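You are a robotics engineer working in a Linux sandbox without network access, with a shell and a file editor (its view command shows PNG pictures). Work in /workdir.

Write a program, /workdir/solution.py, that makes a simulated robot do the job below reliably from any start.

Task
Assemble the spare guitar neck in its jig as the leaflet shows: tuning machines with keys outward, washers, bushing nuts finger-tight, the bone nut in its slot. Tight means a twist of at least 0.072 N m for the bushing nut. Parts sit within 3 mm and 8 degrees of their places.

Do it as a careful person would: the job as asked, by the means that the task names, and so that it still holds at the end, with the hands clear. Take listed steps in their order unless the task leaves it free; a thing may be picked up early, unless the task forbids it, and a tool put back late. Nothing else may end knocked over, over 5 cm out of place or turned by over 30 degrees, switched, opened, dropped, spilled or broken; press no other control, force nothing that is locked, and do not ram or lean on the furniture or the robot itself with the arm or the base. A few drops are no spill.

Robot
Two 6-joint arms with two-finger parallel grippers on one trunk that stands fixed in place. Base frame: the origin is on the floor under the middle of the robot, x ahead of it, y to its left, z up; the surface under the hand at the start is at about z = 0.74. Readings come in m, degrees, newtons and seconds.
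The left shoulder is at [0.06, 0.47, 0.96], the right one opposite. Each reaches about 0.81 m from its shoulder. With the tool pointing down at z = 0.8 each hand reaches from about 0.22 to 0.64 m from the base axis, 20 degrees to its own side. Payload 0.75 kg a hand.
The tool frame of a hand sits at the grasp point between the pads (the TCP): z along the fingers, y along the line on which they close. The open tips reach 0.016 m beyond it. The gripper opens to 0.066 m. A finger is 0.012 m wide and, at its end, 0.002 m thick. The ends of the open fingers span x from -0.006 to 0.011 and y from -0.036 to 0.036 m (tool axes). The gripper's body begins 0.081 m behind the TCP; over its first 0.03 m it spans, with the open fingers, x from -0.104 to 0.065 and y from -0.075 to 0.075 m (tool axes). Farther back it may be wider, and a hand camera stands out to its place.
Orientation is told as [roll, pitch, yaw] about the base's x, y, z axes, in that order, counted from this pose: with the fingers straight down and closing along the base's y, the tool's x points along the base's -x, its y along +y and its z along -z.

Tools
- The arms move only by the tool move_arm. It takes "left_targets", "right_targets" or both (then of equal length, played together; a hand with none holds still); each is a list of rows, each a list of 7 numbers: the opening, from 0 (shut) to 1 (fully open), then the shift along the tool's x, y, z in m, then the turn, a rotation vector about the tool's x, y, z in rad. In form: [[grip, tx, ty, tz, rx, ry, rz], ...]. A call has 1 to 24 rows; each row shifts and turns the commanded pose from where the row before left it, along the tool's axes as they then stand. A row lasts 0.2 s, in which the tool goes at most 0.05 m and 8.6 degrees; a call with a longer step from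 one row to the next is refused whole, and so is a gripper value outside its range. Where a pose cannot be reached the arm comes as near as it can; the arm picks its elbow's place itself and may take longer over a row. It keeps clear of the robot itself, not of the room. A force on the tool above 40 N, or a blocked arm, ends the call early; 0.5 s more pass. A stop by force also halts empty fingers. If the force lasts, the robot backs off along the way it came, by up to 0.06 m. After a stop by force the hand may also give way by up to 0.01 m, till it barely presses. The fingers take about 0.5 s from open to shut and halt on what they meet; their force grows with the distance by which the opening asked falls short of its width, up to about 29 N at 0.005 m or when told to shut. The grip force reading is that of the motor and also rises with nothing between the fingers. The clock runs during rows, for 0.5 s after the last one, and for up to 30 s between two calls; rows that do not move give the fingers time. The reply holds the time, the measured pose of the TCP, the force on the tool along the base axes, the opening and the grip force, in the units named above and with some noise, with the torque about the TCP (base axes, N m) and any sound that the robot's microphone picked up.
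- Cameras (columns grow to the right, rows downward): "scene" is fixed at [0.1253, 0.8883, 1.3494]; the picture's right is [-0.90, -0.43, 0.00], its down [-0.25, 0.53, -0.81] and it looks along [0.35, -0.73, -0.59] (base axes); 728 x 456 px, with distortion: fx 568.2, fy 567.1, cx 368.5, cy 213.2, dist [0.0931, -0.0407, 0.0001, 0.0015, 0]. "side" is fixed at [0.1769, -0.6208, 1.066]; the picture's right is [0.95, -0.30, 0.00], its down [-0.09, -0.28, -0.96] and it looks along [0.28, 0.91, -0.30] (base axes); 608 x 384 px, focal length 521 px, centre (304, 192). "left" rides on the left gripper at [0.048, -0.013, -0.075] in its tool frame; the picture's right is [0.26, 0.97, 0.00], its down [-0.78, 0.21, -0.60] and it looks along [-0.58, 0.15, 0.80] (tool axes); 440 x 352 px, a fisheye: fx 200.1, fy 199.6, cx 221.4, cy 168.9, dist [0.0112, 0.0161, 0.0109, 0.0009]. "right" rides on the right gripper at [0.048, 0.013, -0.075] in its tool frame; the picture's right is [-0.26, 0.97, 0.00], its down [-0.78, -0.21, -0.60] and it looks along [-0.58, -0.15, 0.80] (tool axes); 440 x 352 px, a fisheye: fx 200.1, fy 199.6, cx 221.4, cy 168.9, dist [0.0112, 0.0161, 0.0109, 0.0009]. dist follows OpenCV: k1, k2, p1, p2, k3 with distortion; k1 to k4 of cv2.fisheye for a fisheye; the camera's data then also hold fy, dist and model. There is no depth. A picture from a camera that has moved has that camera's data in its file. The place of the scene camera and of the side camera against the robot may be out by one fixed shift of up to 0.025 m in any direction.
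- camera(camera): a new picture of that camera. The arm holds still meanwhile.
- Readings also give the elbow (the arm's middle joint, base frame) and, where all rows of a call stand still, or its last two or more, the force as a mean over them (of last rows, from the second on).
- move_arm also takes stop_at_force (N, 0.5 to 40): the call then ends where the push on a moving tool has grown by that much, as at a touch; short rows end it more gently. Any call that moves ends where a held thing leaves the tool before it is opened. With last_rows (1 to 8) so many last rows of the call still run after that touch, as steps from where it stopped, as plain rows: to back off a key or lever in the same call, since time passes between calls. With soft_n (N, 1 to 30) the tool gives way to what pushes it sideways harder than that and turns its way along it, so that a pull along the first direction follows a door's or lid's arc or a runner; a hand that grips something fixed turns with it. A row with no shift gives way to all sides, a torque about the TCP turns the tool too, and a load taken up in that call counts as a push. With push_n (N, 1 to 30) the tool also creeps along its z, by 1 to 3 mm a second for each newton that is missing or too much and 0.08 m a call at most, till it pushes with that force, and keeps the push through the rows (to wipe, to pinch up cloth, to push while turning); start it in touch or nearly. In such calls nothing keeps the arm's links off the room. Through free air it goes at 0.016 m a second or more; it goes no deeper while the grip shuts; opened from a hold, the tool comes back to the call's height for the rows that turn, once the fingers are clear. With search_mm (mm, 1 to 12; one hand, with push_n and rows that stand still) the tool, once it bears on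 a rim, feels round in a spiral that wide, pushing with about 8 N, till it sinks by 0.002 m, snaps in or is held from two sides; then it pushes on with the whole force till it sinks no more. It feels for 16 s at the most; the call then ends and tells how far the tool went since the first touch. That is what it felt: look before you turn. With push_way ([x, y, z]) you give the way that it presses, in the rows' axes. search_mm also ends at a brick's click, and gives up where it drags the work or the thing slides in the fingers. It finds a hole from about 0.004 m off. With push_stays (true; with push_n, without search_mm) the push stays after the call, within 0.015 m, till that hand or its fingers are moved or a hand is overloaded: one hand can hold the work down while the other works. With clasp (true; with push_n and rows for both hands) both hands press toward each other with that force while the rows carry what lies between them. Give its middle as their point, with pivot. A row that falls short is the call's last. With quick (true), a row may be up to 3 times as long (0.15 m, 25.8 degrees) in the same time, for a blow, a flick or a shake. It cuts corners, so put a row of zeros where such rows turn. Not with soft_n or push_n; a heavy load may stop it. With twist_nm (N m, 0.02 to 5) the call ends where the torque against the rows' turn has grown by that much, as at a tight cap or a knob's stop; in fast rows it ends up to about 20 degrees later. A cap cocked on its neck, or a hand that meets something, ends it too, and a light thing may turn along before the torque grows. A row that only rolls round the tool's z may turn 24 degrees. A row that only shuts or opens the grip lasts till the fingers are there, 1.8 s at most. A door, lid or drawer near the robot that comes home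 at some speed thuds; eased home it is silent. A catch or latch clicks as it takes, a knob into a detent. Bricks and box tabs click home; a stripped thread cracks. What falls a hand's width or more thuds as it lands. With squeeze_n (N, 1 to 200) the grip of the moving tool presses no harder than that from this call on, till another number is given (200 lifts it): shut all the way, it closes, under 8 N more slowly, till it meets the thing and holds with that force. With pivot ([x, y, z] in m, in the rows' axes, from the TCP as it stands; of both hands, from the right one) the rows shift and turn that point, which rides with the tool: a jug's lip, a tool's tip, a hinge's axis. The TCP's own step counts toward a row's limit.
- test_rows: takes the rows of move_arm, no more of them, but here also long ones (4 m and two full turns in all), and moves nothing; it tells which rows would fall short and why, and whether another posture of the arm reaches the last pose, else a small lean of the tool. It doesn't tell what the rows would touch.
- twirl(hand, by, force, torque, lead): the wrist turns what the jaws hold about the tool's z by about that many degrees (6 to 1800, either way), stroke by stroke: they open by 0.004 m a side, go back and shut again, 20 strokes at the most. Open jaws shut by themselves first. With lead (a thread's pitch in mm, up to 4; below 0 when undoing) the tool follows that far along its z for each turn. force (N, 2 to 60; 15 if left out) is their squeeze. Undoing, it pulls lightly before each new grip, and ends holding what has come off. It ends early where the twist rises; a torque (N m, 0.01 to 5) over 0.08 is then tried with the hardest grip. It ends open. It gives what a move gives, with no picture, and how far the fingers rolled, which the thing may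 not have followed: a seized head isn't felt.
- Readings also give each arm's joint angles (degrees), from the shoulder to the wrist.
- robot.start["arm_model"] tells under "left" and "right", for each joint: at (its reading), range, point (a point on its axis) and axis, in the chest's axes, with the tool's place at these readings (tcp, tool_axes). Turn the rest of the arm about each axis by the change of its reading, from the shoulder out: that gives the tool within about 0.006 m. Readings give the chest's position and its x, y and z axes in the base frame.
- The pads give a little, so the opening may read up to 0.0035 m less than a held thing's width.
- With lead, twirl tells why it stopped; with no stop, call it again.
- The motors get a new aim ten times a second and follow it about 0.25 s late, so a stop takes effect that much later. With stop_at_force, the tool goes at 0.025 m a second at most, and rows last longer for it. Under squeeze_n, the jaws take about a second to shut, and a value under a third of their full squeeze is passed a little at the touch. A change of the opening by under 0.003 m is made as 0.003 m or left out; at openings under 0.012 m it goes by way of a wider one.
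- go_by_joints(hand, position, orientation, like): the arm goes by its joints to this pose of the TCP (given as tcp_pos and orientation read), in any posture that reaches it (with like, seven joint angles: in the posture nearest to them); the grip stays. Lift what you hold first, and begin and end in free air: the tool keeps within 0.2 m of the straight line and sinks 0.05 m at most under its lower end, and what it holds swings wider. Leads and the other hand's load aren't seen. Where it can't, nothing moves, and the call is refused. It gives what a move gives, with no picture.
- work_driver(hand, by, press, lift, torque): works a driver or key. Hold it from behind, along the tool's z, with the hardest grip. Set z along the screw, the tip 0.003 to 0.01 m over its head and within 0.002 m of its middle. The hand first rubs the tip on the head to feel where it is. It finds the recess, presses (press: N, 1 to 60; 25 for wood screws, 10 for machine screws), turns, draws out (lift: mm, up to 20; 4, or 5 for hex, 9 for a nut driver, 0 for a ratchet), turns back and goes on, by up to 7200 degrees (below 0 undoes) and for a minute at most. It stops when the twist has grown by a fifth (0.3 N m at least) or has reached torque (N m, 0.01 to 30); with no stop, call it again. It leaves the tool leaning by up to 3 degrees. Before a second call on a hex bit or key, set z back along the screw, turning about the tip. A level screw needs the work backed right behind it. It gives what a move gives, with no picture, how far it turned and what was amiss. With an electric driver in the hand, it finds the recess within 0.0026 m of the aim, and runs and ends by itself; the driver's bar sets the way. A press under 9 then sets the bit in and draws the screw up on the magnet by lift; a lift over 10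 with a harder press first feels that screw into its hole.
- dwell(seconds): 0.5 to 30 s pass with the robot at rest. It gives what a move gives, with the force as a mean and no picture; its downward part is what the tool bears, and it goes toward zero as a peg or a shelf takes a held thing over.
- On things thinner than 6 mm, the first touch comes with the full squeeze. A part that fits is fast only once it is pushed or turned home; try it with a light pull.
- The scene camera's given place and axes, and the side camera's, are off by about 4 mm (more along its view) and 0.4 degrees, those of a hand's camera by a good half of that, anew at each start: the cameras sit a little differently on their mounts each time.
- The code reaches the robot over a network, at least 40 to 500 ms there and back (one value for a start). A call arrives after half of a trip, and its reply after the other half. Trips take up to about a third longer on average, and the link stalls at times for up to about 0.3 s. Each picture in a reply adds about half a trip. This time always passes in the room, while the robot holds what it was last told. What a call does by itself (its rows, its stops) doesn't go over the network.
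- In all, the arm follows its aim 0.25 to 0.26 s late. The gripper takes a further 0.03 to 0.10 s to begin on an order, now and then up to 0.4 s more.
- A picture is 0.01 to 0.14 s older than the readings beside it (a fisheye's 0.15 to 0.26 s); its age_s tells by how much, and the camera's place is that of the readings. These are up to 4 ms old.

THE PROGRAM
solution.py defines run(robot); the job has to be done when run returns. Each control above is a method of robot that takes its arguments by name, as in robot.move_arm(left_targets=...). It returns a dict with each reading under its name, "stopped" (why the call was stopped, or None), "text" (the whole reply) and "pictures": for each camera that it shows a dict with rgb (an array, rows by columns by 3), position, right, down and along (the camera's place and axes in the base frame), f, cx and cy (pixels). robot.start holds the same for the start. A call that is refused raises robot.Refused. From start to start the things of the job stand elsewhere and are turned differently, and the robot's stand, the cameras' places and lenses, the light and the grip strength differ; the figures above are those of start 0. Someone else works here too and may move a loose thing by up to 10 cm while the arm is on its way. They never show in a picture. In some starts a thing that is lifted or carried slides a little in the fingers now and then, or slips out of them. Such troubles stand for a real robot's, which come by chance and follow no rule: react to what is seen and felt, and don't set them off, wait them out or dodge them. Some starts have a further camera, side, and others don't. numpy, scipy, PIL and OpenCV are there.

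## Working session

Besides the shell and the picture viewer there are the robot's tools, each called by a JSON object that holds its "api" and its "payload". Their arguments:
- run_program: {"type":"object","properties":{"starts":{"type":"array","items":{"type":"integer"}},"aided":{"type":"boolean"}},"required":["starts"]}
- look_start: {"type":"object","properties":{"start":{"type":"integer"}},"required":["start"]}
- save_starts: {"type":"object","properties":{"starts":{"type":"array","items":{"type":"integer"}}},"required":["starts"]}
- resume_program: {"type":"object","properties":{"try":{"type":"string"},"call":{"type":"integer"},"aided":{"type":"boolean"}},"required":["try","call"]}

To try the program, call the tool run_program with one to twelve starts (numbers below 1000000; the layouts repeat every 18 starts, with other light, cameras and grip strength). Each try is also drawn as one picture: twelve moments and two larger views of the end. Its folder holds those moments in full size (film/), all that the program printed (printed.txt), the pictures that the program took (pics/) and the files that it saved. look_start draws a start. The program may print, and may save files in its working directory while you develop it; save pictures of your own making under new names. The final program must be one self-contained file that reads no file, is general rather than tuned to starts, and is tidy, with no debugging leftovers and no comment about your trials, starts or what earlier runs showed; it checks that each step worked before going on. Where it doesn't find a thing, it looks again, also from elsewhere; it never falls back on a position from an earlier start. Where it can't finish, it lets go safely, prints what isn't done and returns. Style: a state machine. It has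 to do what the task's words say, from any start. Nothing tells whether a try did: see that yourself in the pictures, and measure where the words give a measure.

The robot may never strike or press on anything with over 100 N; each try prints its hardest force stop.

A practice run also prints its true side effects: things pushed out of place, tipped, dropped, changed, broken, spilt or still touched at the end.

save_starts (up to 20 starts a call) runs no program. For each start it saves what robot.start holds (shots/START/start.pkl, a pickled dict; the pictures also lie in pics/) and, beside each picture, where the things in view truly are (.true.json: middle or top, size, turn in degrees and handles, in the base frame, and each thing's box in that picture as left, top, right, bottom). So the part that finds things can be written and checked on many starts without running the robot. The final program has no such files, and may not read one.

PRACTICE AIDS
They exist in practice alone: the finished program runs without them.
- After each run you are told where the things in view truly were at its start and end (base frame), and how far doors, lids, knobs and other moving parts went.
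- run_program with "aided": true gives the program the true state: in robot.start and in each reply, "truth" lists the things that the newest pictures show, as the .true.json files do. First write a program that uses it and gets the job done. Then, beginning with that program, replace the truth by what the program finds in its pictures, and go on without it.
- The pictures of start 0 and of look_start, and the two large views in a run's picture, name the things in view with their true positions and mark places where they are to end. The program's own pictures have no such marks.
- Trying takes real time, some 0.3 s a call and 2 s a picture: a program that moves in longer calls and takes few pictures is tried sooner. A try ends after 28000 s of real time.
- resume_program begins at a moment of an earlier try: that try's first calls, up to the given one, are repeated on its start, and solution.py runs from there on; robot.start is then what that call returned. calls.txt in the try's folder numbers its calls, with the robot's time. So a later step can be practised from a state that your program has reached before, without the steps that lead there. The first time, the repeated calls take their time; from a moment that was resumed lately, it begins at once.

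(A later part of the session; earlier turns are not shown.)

View /workdir/tmp/m0.png

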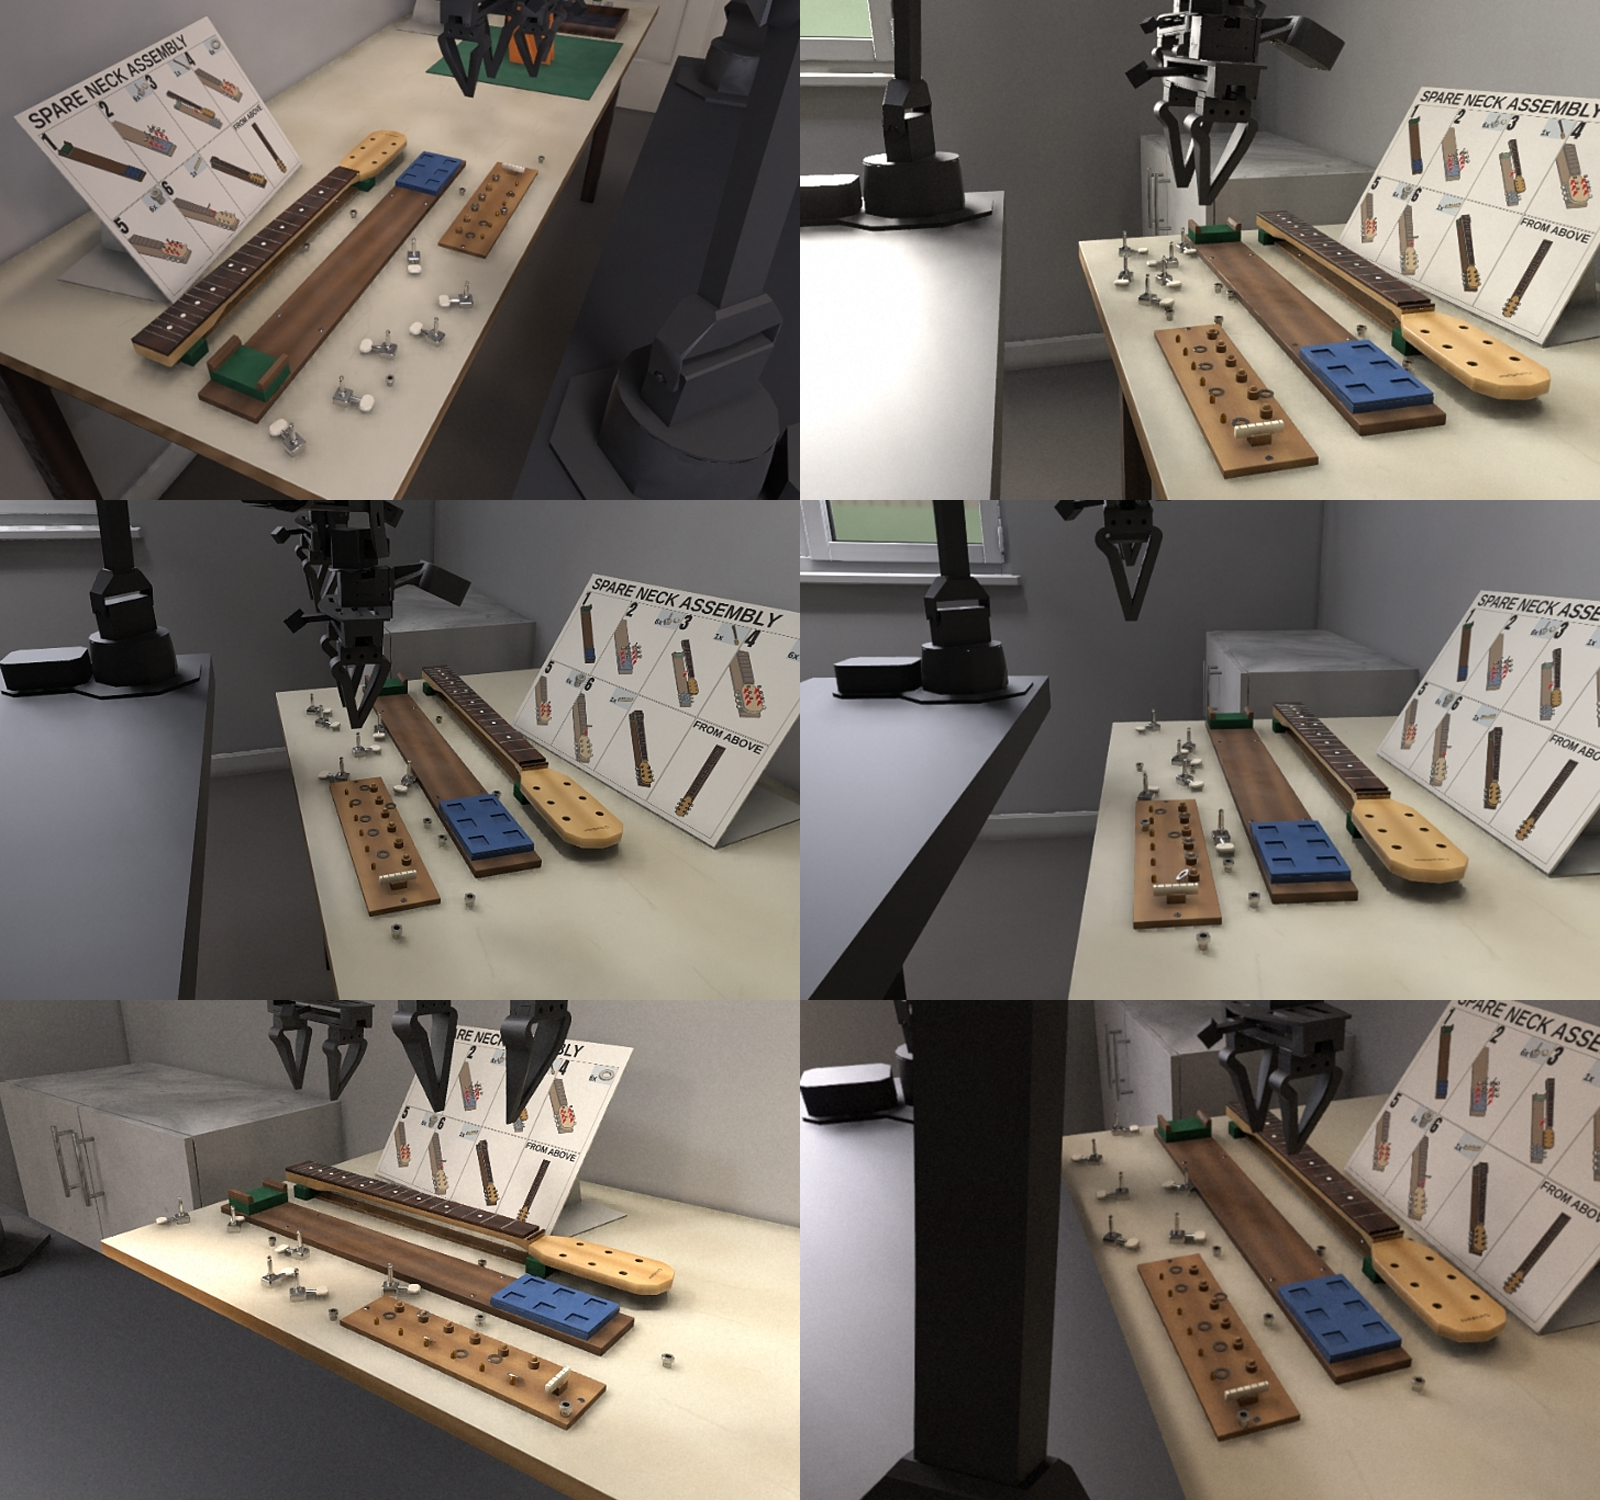

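View /workdir/tmp/m1.png

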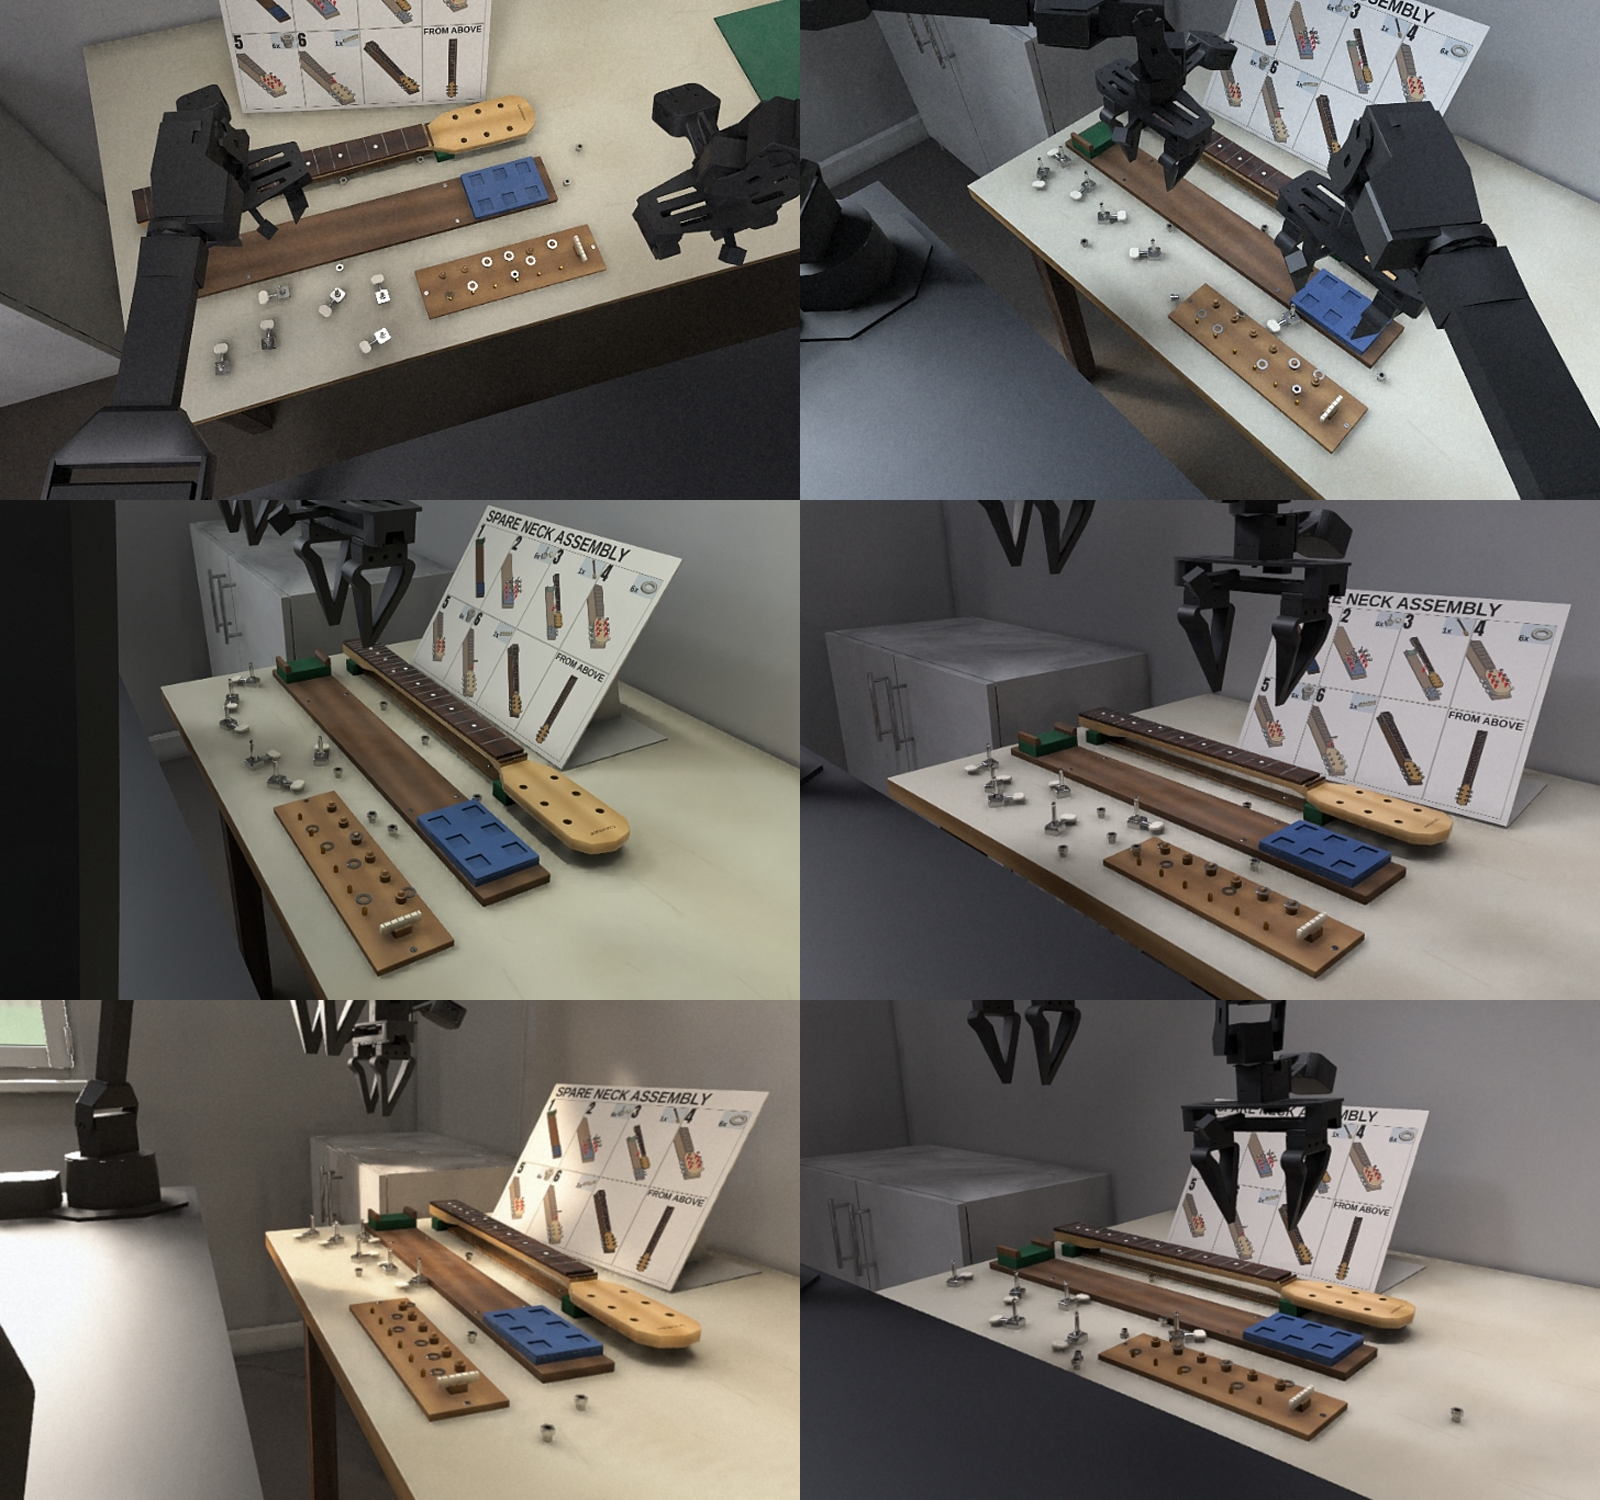

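View /workdir/tmp/m2.png

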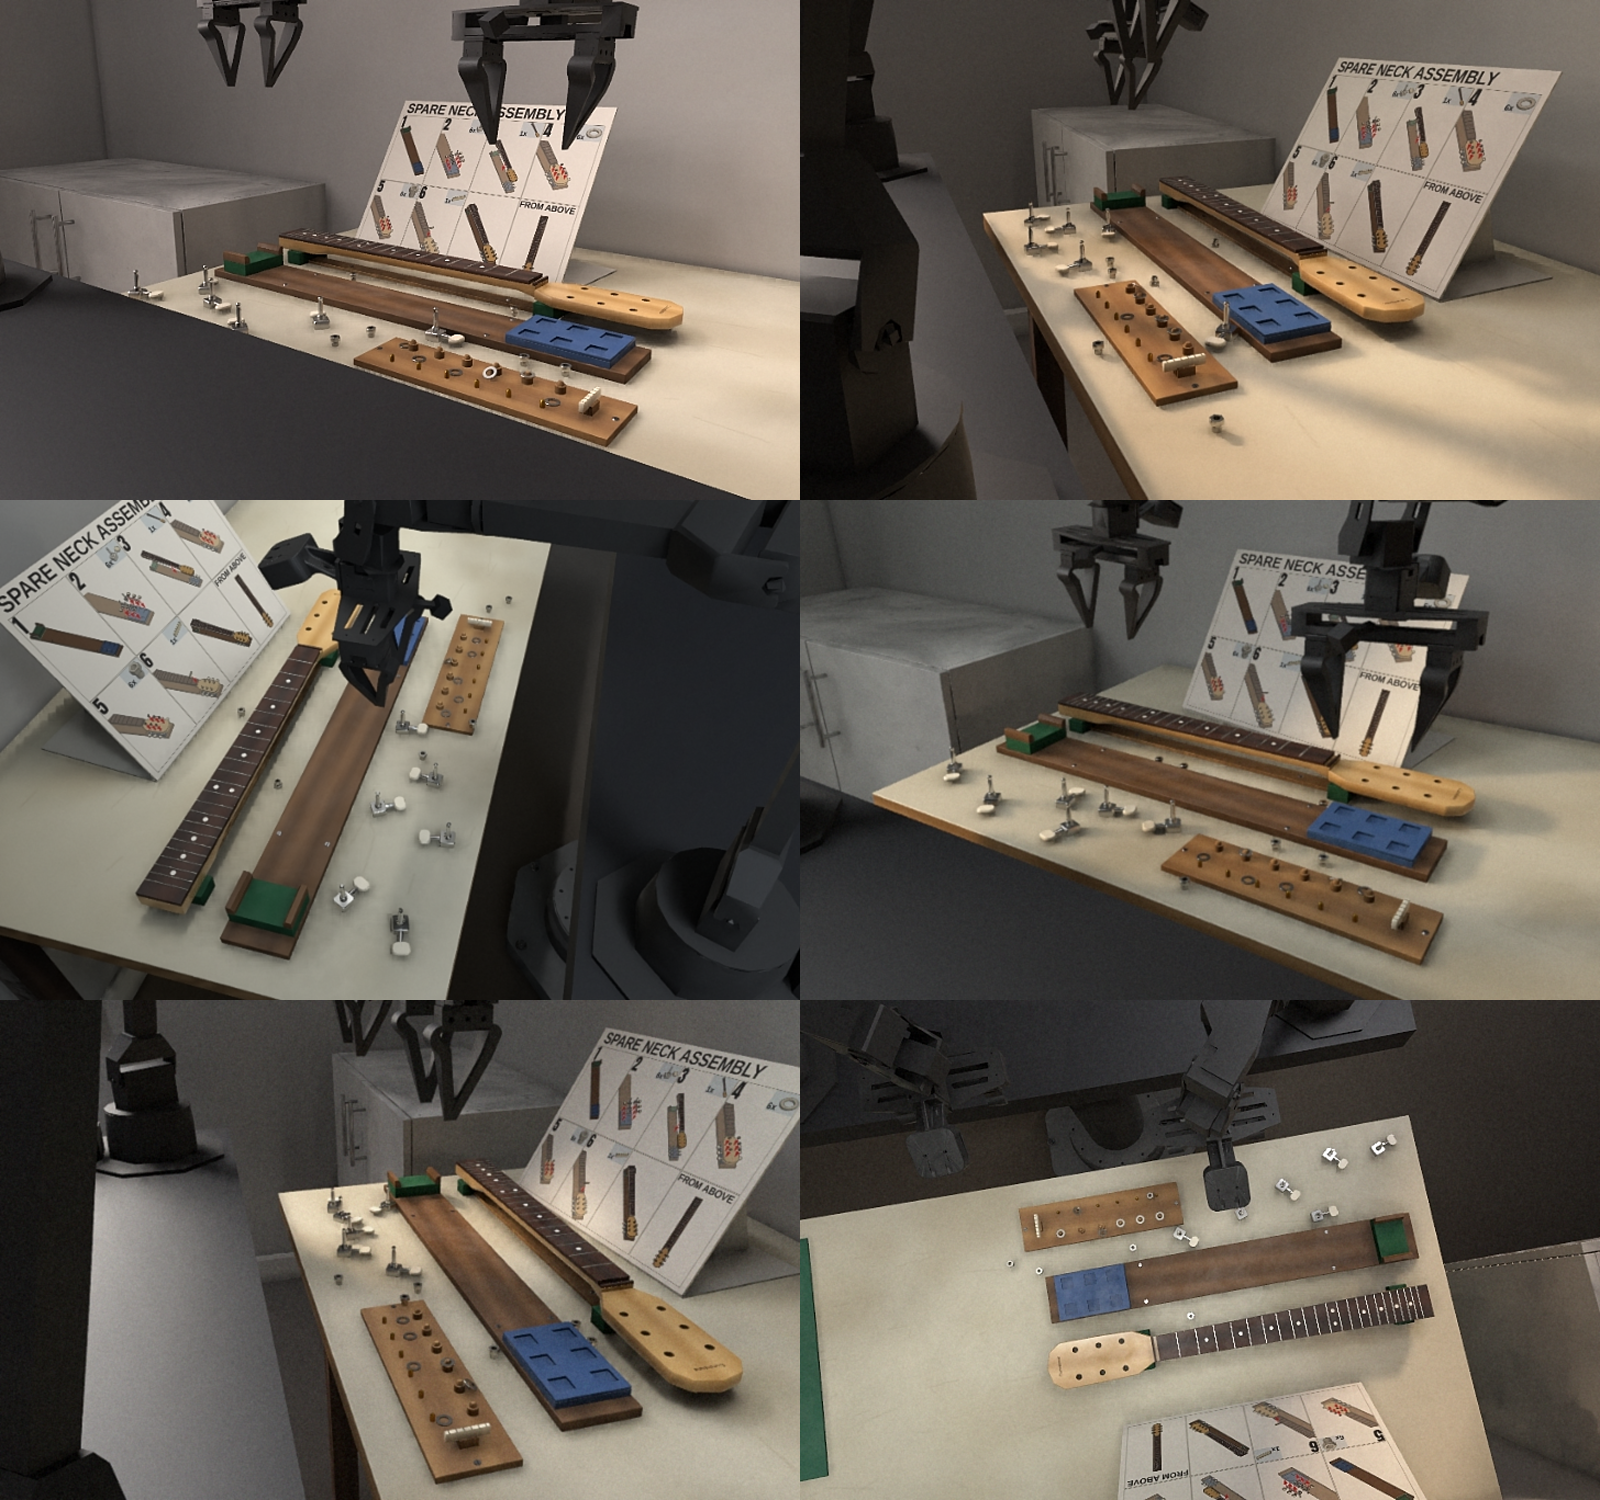

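```bash
mkdir -p /workdir/dev; cd /workdir; cat > dev/base0.py <<'E'
import numpy as np, pickle, time, os, cv2
from scipy.spatial.transform import Rotation as Rot
R0=np.diag([-1.,1.,-1.])
def rpy2R(o): return Rot.from_euler('xyz',o,degrees=True).as_matrix()@R0
LOG=[]
class Arm:
    def __init__(s,robot,side):
        s.r=robot; s.side=side; s.last=robot.start
        s.p=np.array(s.last[side+'_tcp_pos']); s.R=rpy2R(s.last[side+'_orientation']); s.g=1.0
    def pos(s): return np.array(s.last[s.side+'_tcp_pos'])
    def rows(s,p,R,g,step=0.04,ang=8,hold=0):
        rv=Rot.from_matrix(s.R.T@R).as_rotvec()
        n=int(max(1,np.ceil(np.linalg.norm(p-s.p)/step),np.ceil(np.degrees(np.linalg.norm(rv))/ang)))
        out=[];Rc=s.R
        for i in range(n):
            out.append([g,*(Rc.T@(p-s.p)/n),*(rv/n)]); Rc=Rc@Rot.from_rotvec(rv/n).as_matrix()
        out+= [[g,0,0,0,0,0,0]]*hold
        return [[float(x) for x in r] for r in out]
    def go(s,p,o=None,g=None,step=0.04,hold=0,**kw):
        p=np.array(p,float); R=s.R if o is None else (rpy2R(o) if len(np.shape(o))==1 else o); g=s.g if g is None else g
        rows=s.rows(p,R,g,step,hold=hold)
        for i in range(0,len(rows),24):
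            t=time.time()
            s.last=s.r.move_arm(**{s.side+'_targets':rows[i:i+24]},**kw)
            LOG.append(dict(kind='move',side=s.side,p=p,R=R,g=g,reply=s.last,dt=time.time()-t))
        s.p,s.R,s.g=p,R,g
        return s.last
    def look(s,cam=None,tag=''):
        t=time.time()
        r=s.r.camera(camera=cam or s.side)
        LOG.append(dict(kind='cam',side=cam or s.side,tag=tag,reply=r,dt=time.time()-t))
        return r
def save(): pickle.dump(LOG,open('log.pkl','wb'))
E
cat dev/base0.py > solution.py; cat >> solution.py <<'E'
def run(robot):
    print(os.getcwd(), [a for a in dir(robot) if not a.startswith('_')])
    L=Arm(robot,'left'); R=Arm(robot,'right')
    def rep(a):
        r=a.last; print('cmd',np.round(a.p,4),'err mm',np.round((a.pos()-a.p)*1000,1),r[a.side+'_orientation'],r[a.side+'_ft_force'],r['clock'],list(r.get('pictures',{})),r['stopped'],round(LOG[-1]['dt'],2))
    r=R.go([0.42,-0.06,0.85],[0,0,0]); rep(R); print(r['text']); print({k:type(v) for k,v in r.items()}); print(r.get('truth'))
    for i in range(3):
        R.go(R.p); rep(R)
    r=R.look(); print(r['text'],LOG[-1]['dt'])
    R.go([0.40,0.0,0.80]); rep(R); R.look()
    for d in [[0.001,0,0]]*5+[[-0.001,0,0]]*5+[[0,0.001,0]]*5+[[0,-0.001,0]]*5+[[0,0,0.001]]*5+[[0,0,-0.001]]*5:
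        R.go(R.p+d); rep(R)
    R.go([0.39,-0.10,0.80]); rep(R); R.look()
    R.go([0.53,-0.05,0.80]); rep(R); R.look()
    R.go([0.62,-0.03,0.83]); rep(R); R.look()
    R.go([0.40,-0.2,0.92]); rep(R)
    L.go([0.36,0.27,0.82],[0,0,0]); rep(L); L.look()
    L.go([0.35,0.44,0.82],[0,0,0]); rep(L); L.look()
    L.go([0.52,0.5,0.83],[0,0,0]); rep(L); L.look()
    L.go([0.60,0.2,0.90],[0,-20,0]); rep(L); L.look()
    save()
E
```

```text
(no output)
```

{"api": "run_program", "payload": {"starts": [0], "aided": true}}

```text
start 0: the program ran to its end; ended at 58 s after 52 calls; force stops 0; side effects: none; picture: runs/002_start0/film.png
truly, at the start (base frame, m): guitar neck middle [0.633, 0.215, 0.775], turned -90.0 degrees; tuning machine middle [0.39, 0.483, 0.76], turned 97.0 degrees; washer middle [0.383, 0.117, 0.749], turned -96.0 degrees; tuning machine middle [0.358, 0.346, 0.76], turned -98.0 degrees; washer middle [0.375, 0.076, 0.749], turned -71.0 degrees; tuning machine middle [0.436, 0.217, 0.76], turned 27.0 degrees; washer middle [0.403, 0.043, 0.757], turned -90.0 degrees; tuning machine middle [0.403, 0.398, 0.76], turned -80.0 degrees; washer middle [0.403, 0.007, 0.757], turned -90.0 degrees; tuning machine middle [0.433, 0.559, 0.76], turned -110.0 degrees; washer middle [0.363, -0.029, 0.749], turned -91.0 degrees; tuning machine middle [0.347, 0.27, 0.76], turned -62.0 degrees; washer middle [0.403, -0.065, 0.757], turned -90.0 degrees; bone nut middle [0.383, -0.103, 0.76], turned -90.0 degrees; bushing nut middle [0.364, 0.44, 0.746], turned 124.0 degrees; bushing nut middle [0.604, 0.255, 0.746], turned -33.0 degrees
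truly, at the end (base frame, m): guitar neck middle [0.633, 0.215, 0.775], turned -90.0 degrees; tuning machine middle [0.39, 0.483, 0.76], turned 97.0 degrees; washer middle [0.383, 0.117, 0.749], turned -96.0 degrees; tuning machine middle [0.358, 0.346, 0.76], turned -98.0 degrees; washer middle [0.375, 0.076, 0.749], turned -71.0 degrees; tuning machine middle [0.436, 0.217, 0.76], turned 27.0 degrees; washer middle [0.403, 0.043, 0.757], turned -90.0 degrees; tuning machine middle [0.403, 0.398, 0.76], turned -80.0 degrees; washer middle [0.403, 0.007, 0.757], turned -90.0 degrees; tuning machine middle [0.433, 0.559, 0.76], turned -110.0 degrees; washer middle [0.363, -0.029, 0.749], turned -91.0 degrees; tuning machine middle [0.347, 0.27, 0.76], turned -62.0 degrees; washer middle [0.403, -0.065, 0.757], turned -90.0 degrees; bone nut middle [0.383, -0.103, 0.76], turned -90.0 degrees; bushing nut middle [0.364, 0.44, 0.746], turned 124.0 degrees; bushing nut middle [0.604, 0.255, 0.746], turned -33.0 degrees
  ] err mm [ 1.5 -2.4 -0.2] [-0.3, 0.2, 0.2] [-8.6, -13.1, 1.4] 22.1 [] None 0.87
cmd [0.4   0.005 0.8  ] err mm [ 1.5 -1.7  1.7] [-0.1, 0.1, 0.2] [-10.2, -15.1, 0.9] 23.1 [] None 0.54
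cmd [0.4   0.004 0.8  ] err mm [1.7 0.  2.1] [0.0, 0.1, 0.2] [-2.2, -5.0, 0.1] 24.2 [] None 0.5
cmd [0.4   0.003 0.8  ] err mm [ 1.2  0.8 -0.3] [0.0, 0.1, 0.2] [5.6, 8.0, 0.0] 25.2 [] None 0.71
cmd [0.4   0.002 0.8  ] err mm [ 0.5  0.7 -2.9] [-0.2, 0.2, 0.2] [8.3, 9.4, -0.6] 26.2 [] None 0.72
cmd [0.4   0.001 0.8  ] err mm [-0.6  0.2 -6.1] [-0.5, 0.4, 0.2] [9.8, 13.2, -1.9] 27.4 [] None 0.96
cmd [0.4 0.  0.8] err mm [-0.8  0.6 -7.7] [-0.6, 0.4, 0.2] [9.7, 13.7, -2.5] 28.4 [] None 0.74
cmd [0.4   0.    0.801] err mm [-1.4 -0.2 -9.6] [-0.7, 0.5, 0.2] [10.8, 16.1, -3.8] 29.5 [] None 0.69
cmd [0.4   0.    0.802] err mm [ -1.4  -0.3 -10.5] [-0.7, 0.5, 0.2] [9.7, 14.6, -2.6] 30.7 [] None 0.79
cmd [0.4   0.    0.803] err mm [ -1.5  -0.5 -11.4] [-0.8, 0.6, 0.2] [6.9, 9.3, -3.2] 31.7 [] None 0.66
cmd [0.4   0.    0.804] err mm [ -1.9  -0.5 -12.2] [-0.8, 0.6, 0.2] [8.4, 11.7, -2.7] 32.7 [] None 0.87
cmd [0.4   0.    0.805] err mm [ -1.4  -0.4 -11.8] [-0.8, 0.6, 0.2] [9.6, 14.0, -3.6] 33.7 [] None 0.74
cmd [0.4   0.    0.804] err mm [ -1.7  -0.8 -10.5] [-0.9, 0.7, 0.2] [4.0, 5.9, -3.8] 34.8 [] None 0.71
cmd [0.4   0.    0.803] err mm [ -1.6  -0.7 -10.1] [-0.8, 0.6, 0.2] [10.6, 13.7, -2.5] 36.0 [] None 0.58
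cmd [0.4   0.    0.802] err mm [-1.5 -0.6 -8.9] [-0.8, 0.6, 0.2] [9.5, 12.9, -2.4] 37.0 [] None 0.55
cmd [0.4   0.    0.801] err mm [-1.2 -0.3 -7.8] [-0.6, 0.5, 0.2] [7.3, 9.7, -2.2] 38.0 [] None 1.05
cmd [0.4 0.  0.8] err mm [-1.2 -0.3 -6.7] [-0.6, 0.5, 0.2] [6.2, 8.6, -2.5] 39.1 [] None 0.48
cmd [ 0.39 -0.1   0.8 ] err mm [-0.7  1.3 -6. ] [-0.4, 0.4, 0.0] [8.2, 8.9, -2.9] 40.6 [] None 0.66
cmd [ 0.53 -0.05  0.8 ] err mm [-29.9  -8.6   2.7] [0.0, 0.3, 0.1] [-9.2, -8.1, 0.9] 42.9 [] None 1.19
cmd [ 0.62 -0.03  0.83] err mm [-119.8  -28.5  -26.6] [0.0, 0.3, 0.1] [-8.2, -7.3, 1.9] 44.5 [] None 0.84
cmd [ 0.4  -0.2   0.92] err mm [-117.3  -31.3  -30.7] [0.6, 0.0, 0.1] [5.1, 3.7, -0.4] 47.5 [] None 1.43
cmd [0.36 0.27 0.82] err mm [ 1.8 -3.7  6.3] [-0.5, -0.6, 0.0] [1.5, -1.8, 2.2] 49.7 [] None 1.09
cmd [0.35 0.44 0.82] err mm [ 1.6 -3.6 -2.8] [-0.6, 0.2, 0.2] [6.2, -0.4, -3.0] 52.1 [] None 1.3
cmd [0.52 0.5  0.83] err mm [-2.8 -6.6 -2.9] [-0.9, 0.3, 0.1] [-8.7, -1.6, 1.7] 54.5 [] None 1.02
cmd [0.6 0.2 0.9] err mm [-0.8  0.8 -0.1] [-0.2, -19.4, 0.0] [-11.3, 7.3, -0.4] 57.4 [] None 2.34
```

```bash
cd /workdir; ls runs/002_start0 runs/002_start0/pics; cut -c1-900 runs/002_start0/printed.txt | head -75; head -5 runs/002_start0/calls.txt | cut -c1-300
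```

```text
runs/002_start0:
calls.txt
film
film.png
log.pkl
pics
printed.txt
solution.py

runs/002_start0/pics:
000_left.json
000_left.png
000_right.json
000_right.png
000_scene.json
000_scene.png
000_side.json
000_side.png
005_right.json
005_right.png
008_right.json
008_right.png
046_right.json
046_right.png
049_right.json
049_right.png
051_right.json
051_right.png
055_left.json
055_left.png
057_left.json
057_left.png
059_left.json
059_left.png
062_left.json
062_left.png
/workdir/runs/002_start0 ['Refused', 'start']
cmd [ 0.42 -0.06  0.85] err mm [0.8 2.7 8. ] [0.5, -0.4, 0.0] [1.1, 1.9, 2.2] 1.7 [] None 0.87
clock: 1.7
left_tcp_pos: [0.3515, 0.2264, 1.0642]
left_orientation: [0.7, 0.9, -0.2]
left_ft_force: [-1.1, 0.9, 0.4]
left_wrist_torque: [-0.02, -0.04, -0.01]
left_gripper_width: 0.0659
left_gripper_force: 0.0
left_joint angles: [39.8, 4.8, 0.0, 83.3, 0.0, 93.1, 39.6]
left_elbow: [0.1251, 0.416, 1.2541]
right_tcp_pos: [0.4208, -0.0573, 0.858]
right_orientation: [0.5, -0.4, 0.0]
right_ft_force: [1.1, 1.9, 2.2]
right_wrist_torque: [-0.08, 0.0, -0.06]
right_gripper_width: 0.0659
right_gripper_force: 0.0
right_joint angles: [48.8, 45.1, 0.0, 58.7, 0.1, 75.6, 48.7]
right_elbow: [0.2282, -0.2778, 1.1291]
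right joints allow a turn about the tool's z of: [120.0, -220.0]
chest position: [-0.0001, 0.0002, 0.96]
chest axes: [[1.0, 0.0, 0.0], [0.0, 1.0, 0.0], [0.0, 0.0, 1.0]]
{'stopped': <class 'NoneType'>, 'text': <class 'str'>, 'clock': <class 'float'>, 'left_tcp_pos': <class 'list'>, 'left_orientation': <class 'list'>, 'left_ft_force': <class 'list'>, 'left_wrist_torque': <class 'list'>, 'left_gripper_width': <class 'float'>, 'left_gripper_force': <class 'float'>, 'left_joint angles': <class 'list'>, 'left_elbow': <class 'list'>, 'right_tcp_pos': <class 'list'>, 'right_orientation': <class 'list'>, 'right_ft_force': <class 'list'>, 'right_wrist_torque': <class 'list'>, 'right_gripper_width': <class 'float'>, 'right_gripper_force': <class 'float'>, 'right_joint angles': <class 'list'>, 'right_elbow': <class 'list'>, "right joints allow a turn about the tool's z of": <class 'list'>, 'chest position': <class 'list'>, 'chest axes': <class 'list'>, 'truth': <class 'list'>, 'pictures': <class 'dict'>}
[{'name': 'guitar neck', 'centre': [0.633, 0.215, 0.775], 'size': [0.661, 0.078, 0.025], 'yaw': -90.0, 'tilt': 0, 'foot_top_z': [0.762, 0.787]}, {'name': 'tuning machine', 'centre': [0.39, 0.483, 0.76], 'size': [0.022, 0.048, 0.041], 'yaw': 97.0, 'tilt': 0, 'foot_top_z': [0.74, 0.781]}, {'name': 'washer', 'centre': [0.383, 0.117, 0.749], 'size': [0.016, 0.016, 0.002], 'yaw': -96.0, 'tilt': 0, 'foot_top_z': [0.748, 0.75]}, {'name': 'tuning machine', 'centre': [0.358, 0.346, 0.76], 'size': [0.022, 0.048, 0.041], 'yaw': -98.0, 'tilt': 0, 'foot_top_z': [0.74, 0.781]}, {'name': 'washer', 'centre': [0.375, 0.076, 0.749], 'size': [0.016, 0.016, 0.002], 'yaw': -71.0, 'tilt': 0, 'foot_top_z': [0.748, 0.75]}, {'name': 'tuning machine', 'centre': [0.436, 0.217, 0.76], 'size': [0.022, 0.048, 0.041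], 'yaw': 27.0, 'tilt': 0, 'foot_top_z': [0.74, 0.781]}, {'name': 'washer', 'centre': [0.403, 0.043, 0.7
cmd [ 0.42 -0.06  0.85] err mm [0.5 2.4 6.5] [0.5, -0.4, 0.1] [1.3, 2.5, 2.4] 2.8 [] None 0.39
cmd [ 0.42 -0.06  0.85] err mm [0.4 2.2 6.2] [0.5, -0.3, 0.1] [1.1, 1.3, 1.7] 3.9 [] None 0.42
cmd [ 0.42 -0.06  0.85] err mm [0.3 2.1 6. ] [0.4, -0.3, 0.1] [1.3, 1.3, 2.3] 4.9 [] None 0.43
taken 0.8815481662750244
cmd [0.4 0.  0.8] err mm [ 2.3 -1.1  2.3] [-0.2, 0.2, 0.4] [-10.3, -14.0, 0.9] 6.8 [] None 0.87
cmd [0.401 0.    0.8  ] err mm [ 1.5 -0.5  2.8] [-0.1, 0.1, 0.3] [-9.5, -13.5, 0.6] 8.4 [] None 0.46
cmd [0.402 0.    0.8  ] err mm [ 0.6 -0.2  2.2] [-0.1, 0.1, 0.3] [-11.0, -15.1, 1.5] 9.4 [] None 0.47
cmd [0.403 0.    0.8  ] err mm [-0.3 -0.1  2.3] [-0.1, 0.1, 0.3] [-10.1, -13.4, 0.9] 10.5 [] None 0.47
cmd [0.404 0.    0.8  ] err mm [-1.   0.3  1.3] [-0.1, 0.1, 0.3] [-11.8, -13.8, 2.1] 11.5 [] None 0.92
cmd [0.405 0.    0.8  ] err mm [-1.3  1.3  1.7] [-0.1, 0.1, 0.3] [-9.5, -13.3, 1.6] 12.5 [] None 0.68
cmd [0.404 0.    0.8  ] err mm [0.1 1.7 1.7] [0.0, 0.1, 0.3] [-1.4, -1.9, 1.4] 13.6 [] None 0.66
cmd [0.403 0.    0.8  ] err mm [1.3 1.9 0.6] [0.1, 0.0, 0.3] [5.8, 8.0, 0.8] 14.6 [] None 0.7
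cmd [0.402 0.    0.8  ] err mm [ 1.9  1.1 -0.7] [0.0, 0.1, 0.3] [6.9, 7.2, 0.6] 15.6 [] None 0.7
cmd [0.401 0.    0.8  ] err mm [ 2.1  0.2 -3. ] [-0.2, 0.2, 0.2] [6.5, 8.7, -0.1] 16.6 [] None 1.01
cmd [0.4 0.  0.8] err mm [ 2.5 -0.6 -4.5] [-0.3, 0.3, 0.2] [9.1, 11.1, -0.8] 17.9 [] None 0.86
cmd [0.4   0.001 0.8  ] err mm [ 2.2 -1.5 -4.5] [-0.4, 0.3, 0.1] [3.7, 3.9, -1.0] 19.0 [] None 0.72
cmd [0.4   0.002 0.8  ] err mm [ 1.9 -2.2 -4.5] [-0.4, 0.3, 0.1] [3.2, 3.7, -0.4] 20.0 [] None 0.54
cmd [0.4   0.003 0.8  ] err mm [ 0.7 -2.9 -3.1] [-0.5, 0.4, 0.2] [-6.0, -11.2, 0.5] 21.0 [] None 0.59
cmd [0.4   0.004 0.8  ] err mm [ 1.5 -2.4 -0.2] [-0.3, 0.2, 0.2] [-8.6, -13.1, 1.4] 22.1 [] None 0.87
cmd [0.4   0.005 0.8  ] err mm [ 1.5 -1.7  1.7] [-0.1, 0.1, 0.2] [-10.2, -15.1, 0.9] 23.1 [] None 0.54
cmd [0.4   0.004 0.8  ] err mm [1.7 0.  2.1] [0.0, 0.1, 0.2] [-2.2, -5.0, 0.1] 24.2 [] None 0.5
cmd [0.4   0.003 0.8  ] err mm [ 1.2  0.8 -0.3] [0.0, 0.1, 0.2] [5.6, 8.0, 0.0] 25.2 [] None 0.71
cmd [0.4   0.002 0.8  ] err mm [ 0.5  0.7 -2.9] [-0.2, 0.2, 0.2] [8.3, 9.4, -0.6] 26.2 [] None 0.72
cmd [0.4   0.001 0.8  ] err mm [-0.6  0.2 -6.1] [-0.5, 0.4, 0.2] [9.8, 13.2, -1.9] 27.4 [] None 0.96
cmd [0.4 0.  0.8] err mm [-0.8  0.6 -7.7] [-0.6, 0.4, 0.2] [9.7, 13.7, -2.5] 28.4 [] None 0.74
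cmd [0.4   0.    0.801] err mm [-1.4 -0.2 -9.6] [-0.7, 0.5, 0.2] [10.8, 16.1, -3.8] 29.5 [] None 0.69
cmd [0.4   0.    0.802] err mm [ -1.4  -0.3 -10.5] [-0.7, 0.5, 0.2] [9.7, 14.6, -2.6] 30.7 [] None 0.79
cmd [0.4   0.    0.803] err mm [ -1.5  -0.5 -11.4] [-0.8, 0.6, 0.2] [6.9, 9.3, -3.2] 31.7 [] None 0.66
cmd [0.4   0.    0.804] err mm [ -1.9  -0.5 -12.2] [-0.8, 0.6, 0.2] [8.4, 11.7, -2.7] 32.7 [] None 0.87
cmd [0.4   0.    0.805] err mm [ -1.4  -0.4 -11.8] [-0.8, 0.6, 0.2] [9.6, 14.0, -3.6] 33.7 [] None 0.74
cmd [0.4   0.    0.804] err mm [ -1.7  -0.8 -10.5] [-0.9, 0.7, 0.2] [4.0, 5.9, -3.8] 34.8 [] None 0.71
cmd [0.4   0.    0.803] err mm [ -1.6  -0.7 -10.1] [-0.8, 0.6, 0.2] [10.6, 13.7, -2.5] 36.0 [] None 0.58
cmd [0.4   0.    0.802] err mm [-1.5 -0.6 -8.9] [-0.8, 0.6, 0.2] [9.5, 12.9, -2.4] 37.0 [] None 0.55
cmd [0.4   0.    0.801] err mm [-1.2 -0.3 -7.8] [-0.6, 0.5, 0.2] [7.3, 9.7, -2.2] 38.0 [] None 1.05
cmd [0.4 0.  0.8] err mm [-1.2 -0.3 -6.7] [-0.6, 0.5, 0.2] [6.2, 8.6, -2.5] 39.1 [] None 0.48
cmd [ 0.39 -0.1   0.8 ] err mm [-0.7  1.3 -6. ] [-0.4, 0.4, 0.0] [8.2, 8.9, -2.9] 40.6 [] None 0.66
cmd [ 0.53 -0.05  0.8 ] err mm [-29.9  -8.6   2.7] [0.0, 0.3, 0.1] [-9.2, -8.1, 0.9] 42.9 [] None 1.19
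cmd [ 0.62 -0.03  0.83] err mm [-119.8  -28.5  -26.6] [0.0, 0.3, 0.1] [-8.2, -7.3, 1.9] 44.5 [] None 0.84
cmd [ 0.4  -0.2   0.92] err mm [-117.3  -31.3  -30.7] [0.6, 0.0, 0.1] [5.1, 3.7, -0.4] 47.5 [] None 1.43
cmd [0.36 0.27 0.82] err mm [ 1.8 -3.7  6.3] [-0.5, -0.6, 0.0] [1.5, -1.8, 2.2] 49.7 [] None 1.09
cmd [0.35 0.44 0.82] err mm [ 1.6 -3.6 -2.8] [-0.6, 0.2, 0.2] [6.2, -0.4, -3.0] 52.1 [] None 1.3
cmd [0.52 0.5  0.83] err mm [-2.8 -6.6 -2.9] [-0.9, 0.3, 0.1] [-8.7, -1.6, 1.7] 54.5 [] None 1.02
cmd [0.6 0.2 0.9] err mm [-0.8  0.8 -0.1] [-0.2, -19.4, 0.0] [-11.3, 7.3, -0.4] 57.4 [] None 2.34
1 1.7 s move_arm
2 2.8 s move_arm
3 3.9 s move_arm
4 4.9 s move_arm
5 5.2 s camera
```

```bash
cd /workdir; cat > dev/mont.py <<'E'
import sys,cv2,numpy as np
def mont(ims,cols,scale=2,out='/workdir/tmp/v.png',labels=None):
    ims=[cv2.imread(i) if isinstance(i,str) else i for i in ims]
    ims=[cv2.resize(i,None,fx=scale,fy=scale,interpolation=cv2.INTER_CUBIC) if scale!=1 else i.copy() for i in ims]
    ims=[cv2.cvtColor(i,cv2.COLOR_GRAY2BGR) if i.ndim==2 else i for i in ims]
    h=max(i.shape[0] for i in ims); w=max(i.shape[1] for i in ims)
    rows=(len(ims)+cols-1)//cols
    M=np.zeros((rows*h,cols*w,3),np.uint8)
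    for k,i in enumerate(ims):
        if labels: cv2.putText(i,str(labels[k]),(3,14),0,0.5,(0,255,255),1)
        M[k//cols*h:k//cols*h+i.shape[0],k%cols*w:k%cols*w+i.shape[1]]=i
    cv2.imwrite(out,M)
if __name__=='__main__':
    fs=sys.argv[3:]
    mont(fs,int(sys.argv[1]),float(sys.argv[2]),labels=[f.split('/')[-1] for f in fs])
E
cd runs/002_start0/pics; python3 ../../../dev/mont.py 2 1.8 008_right.png 046_right.png 049_right.png 055_left.png 059_left.png 062_left.png
```

```text
(no output)
```

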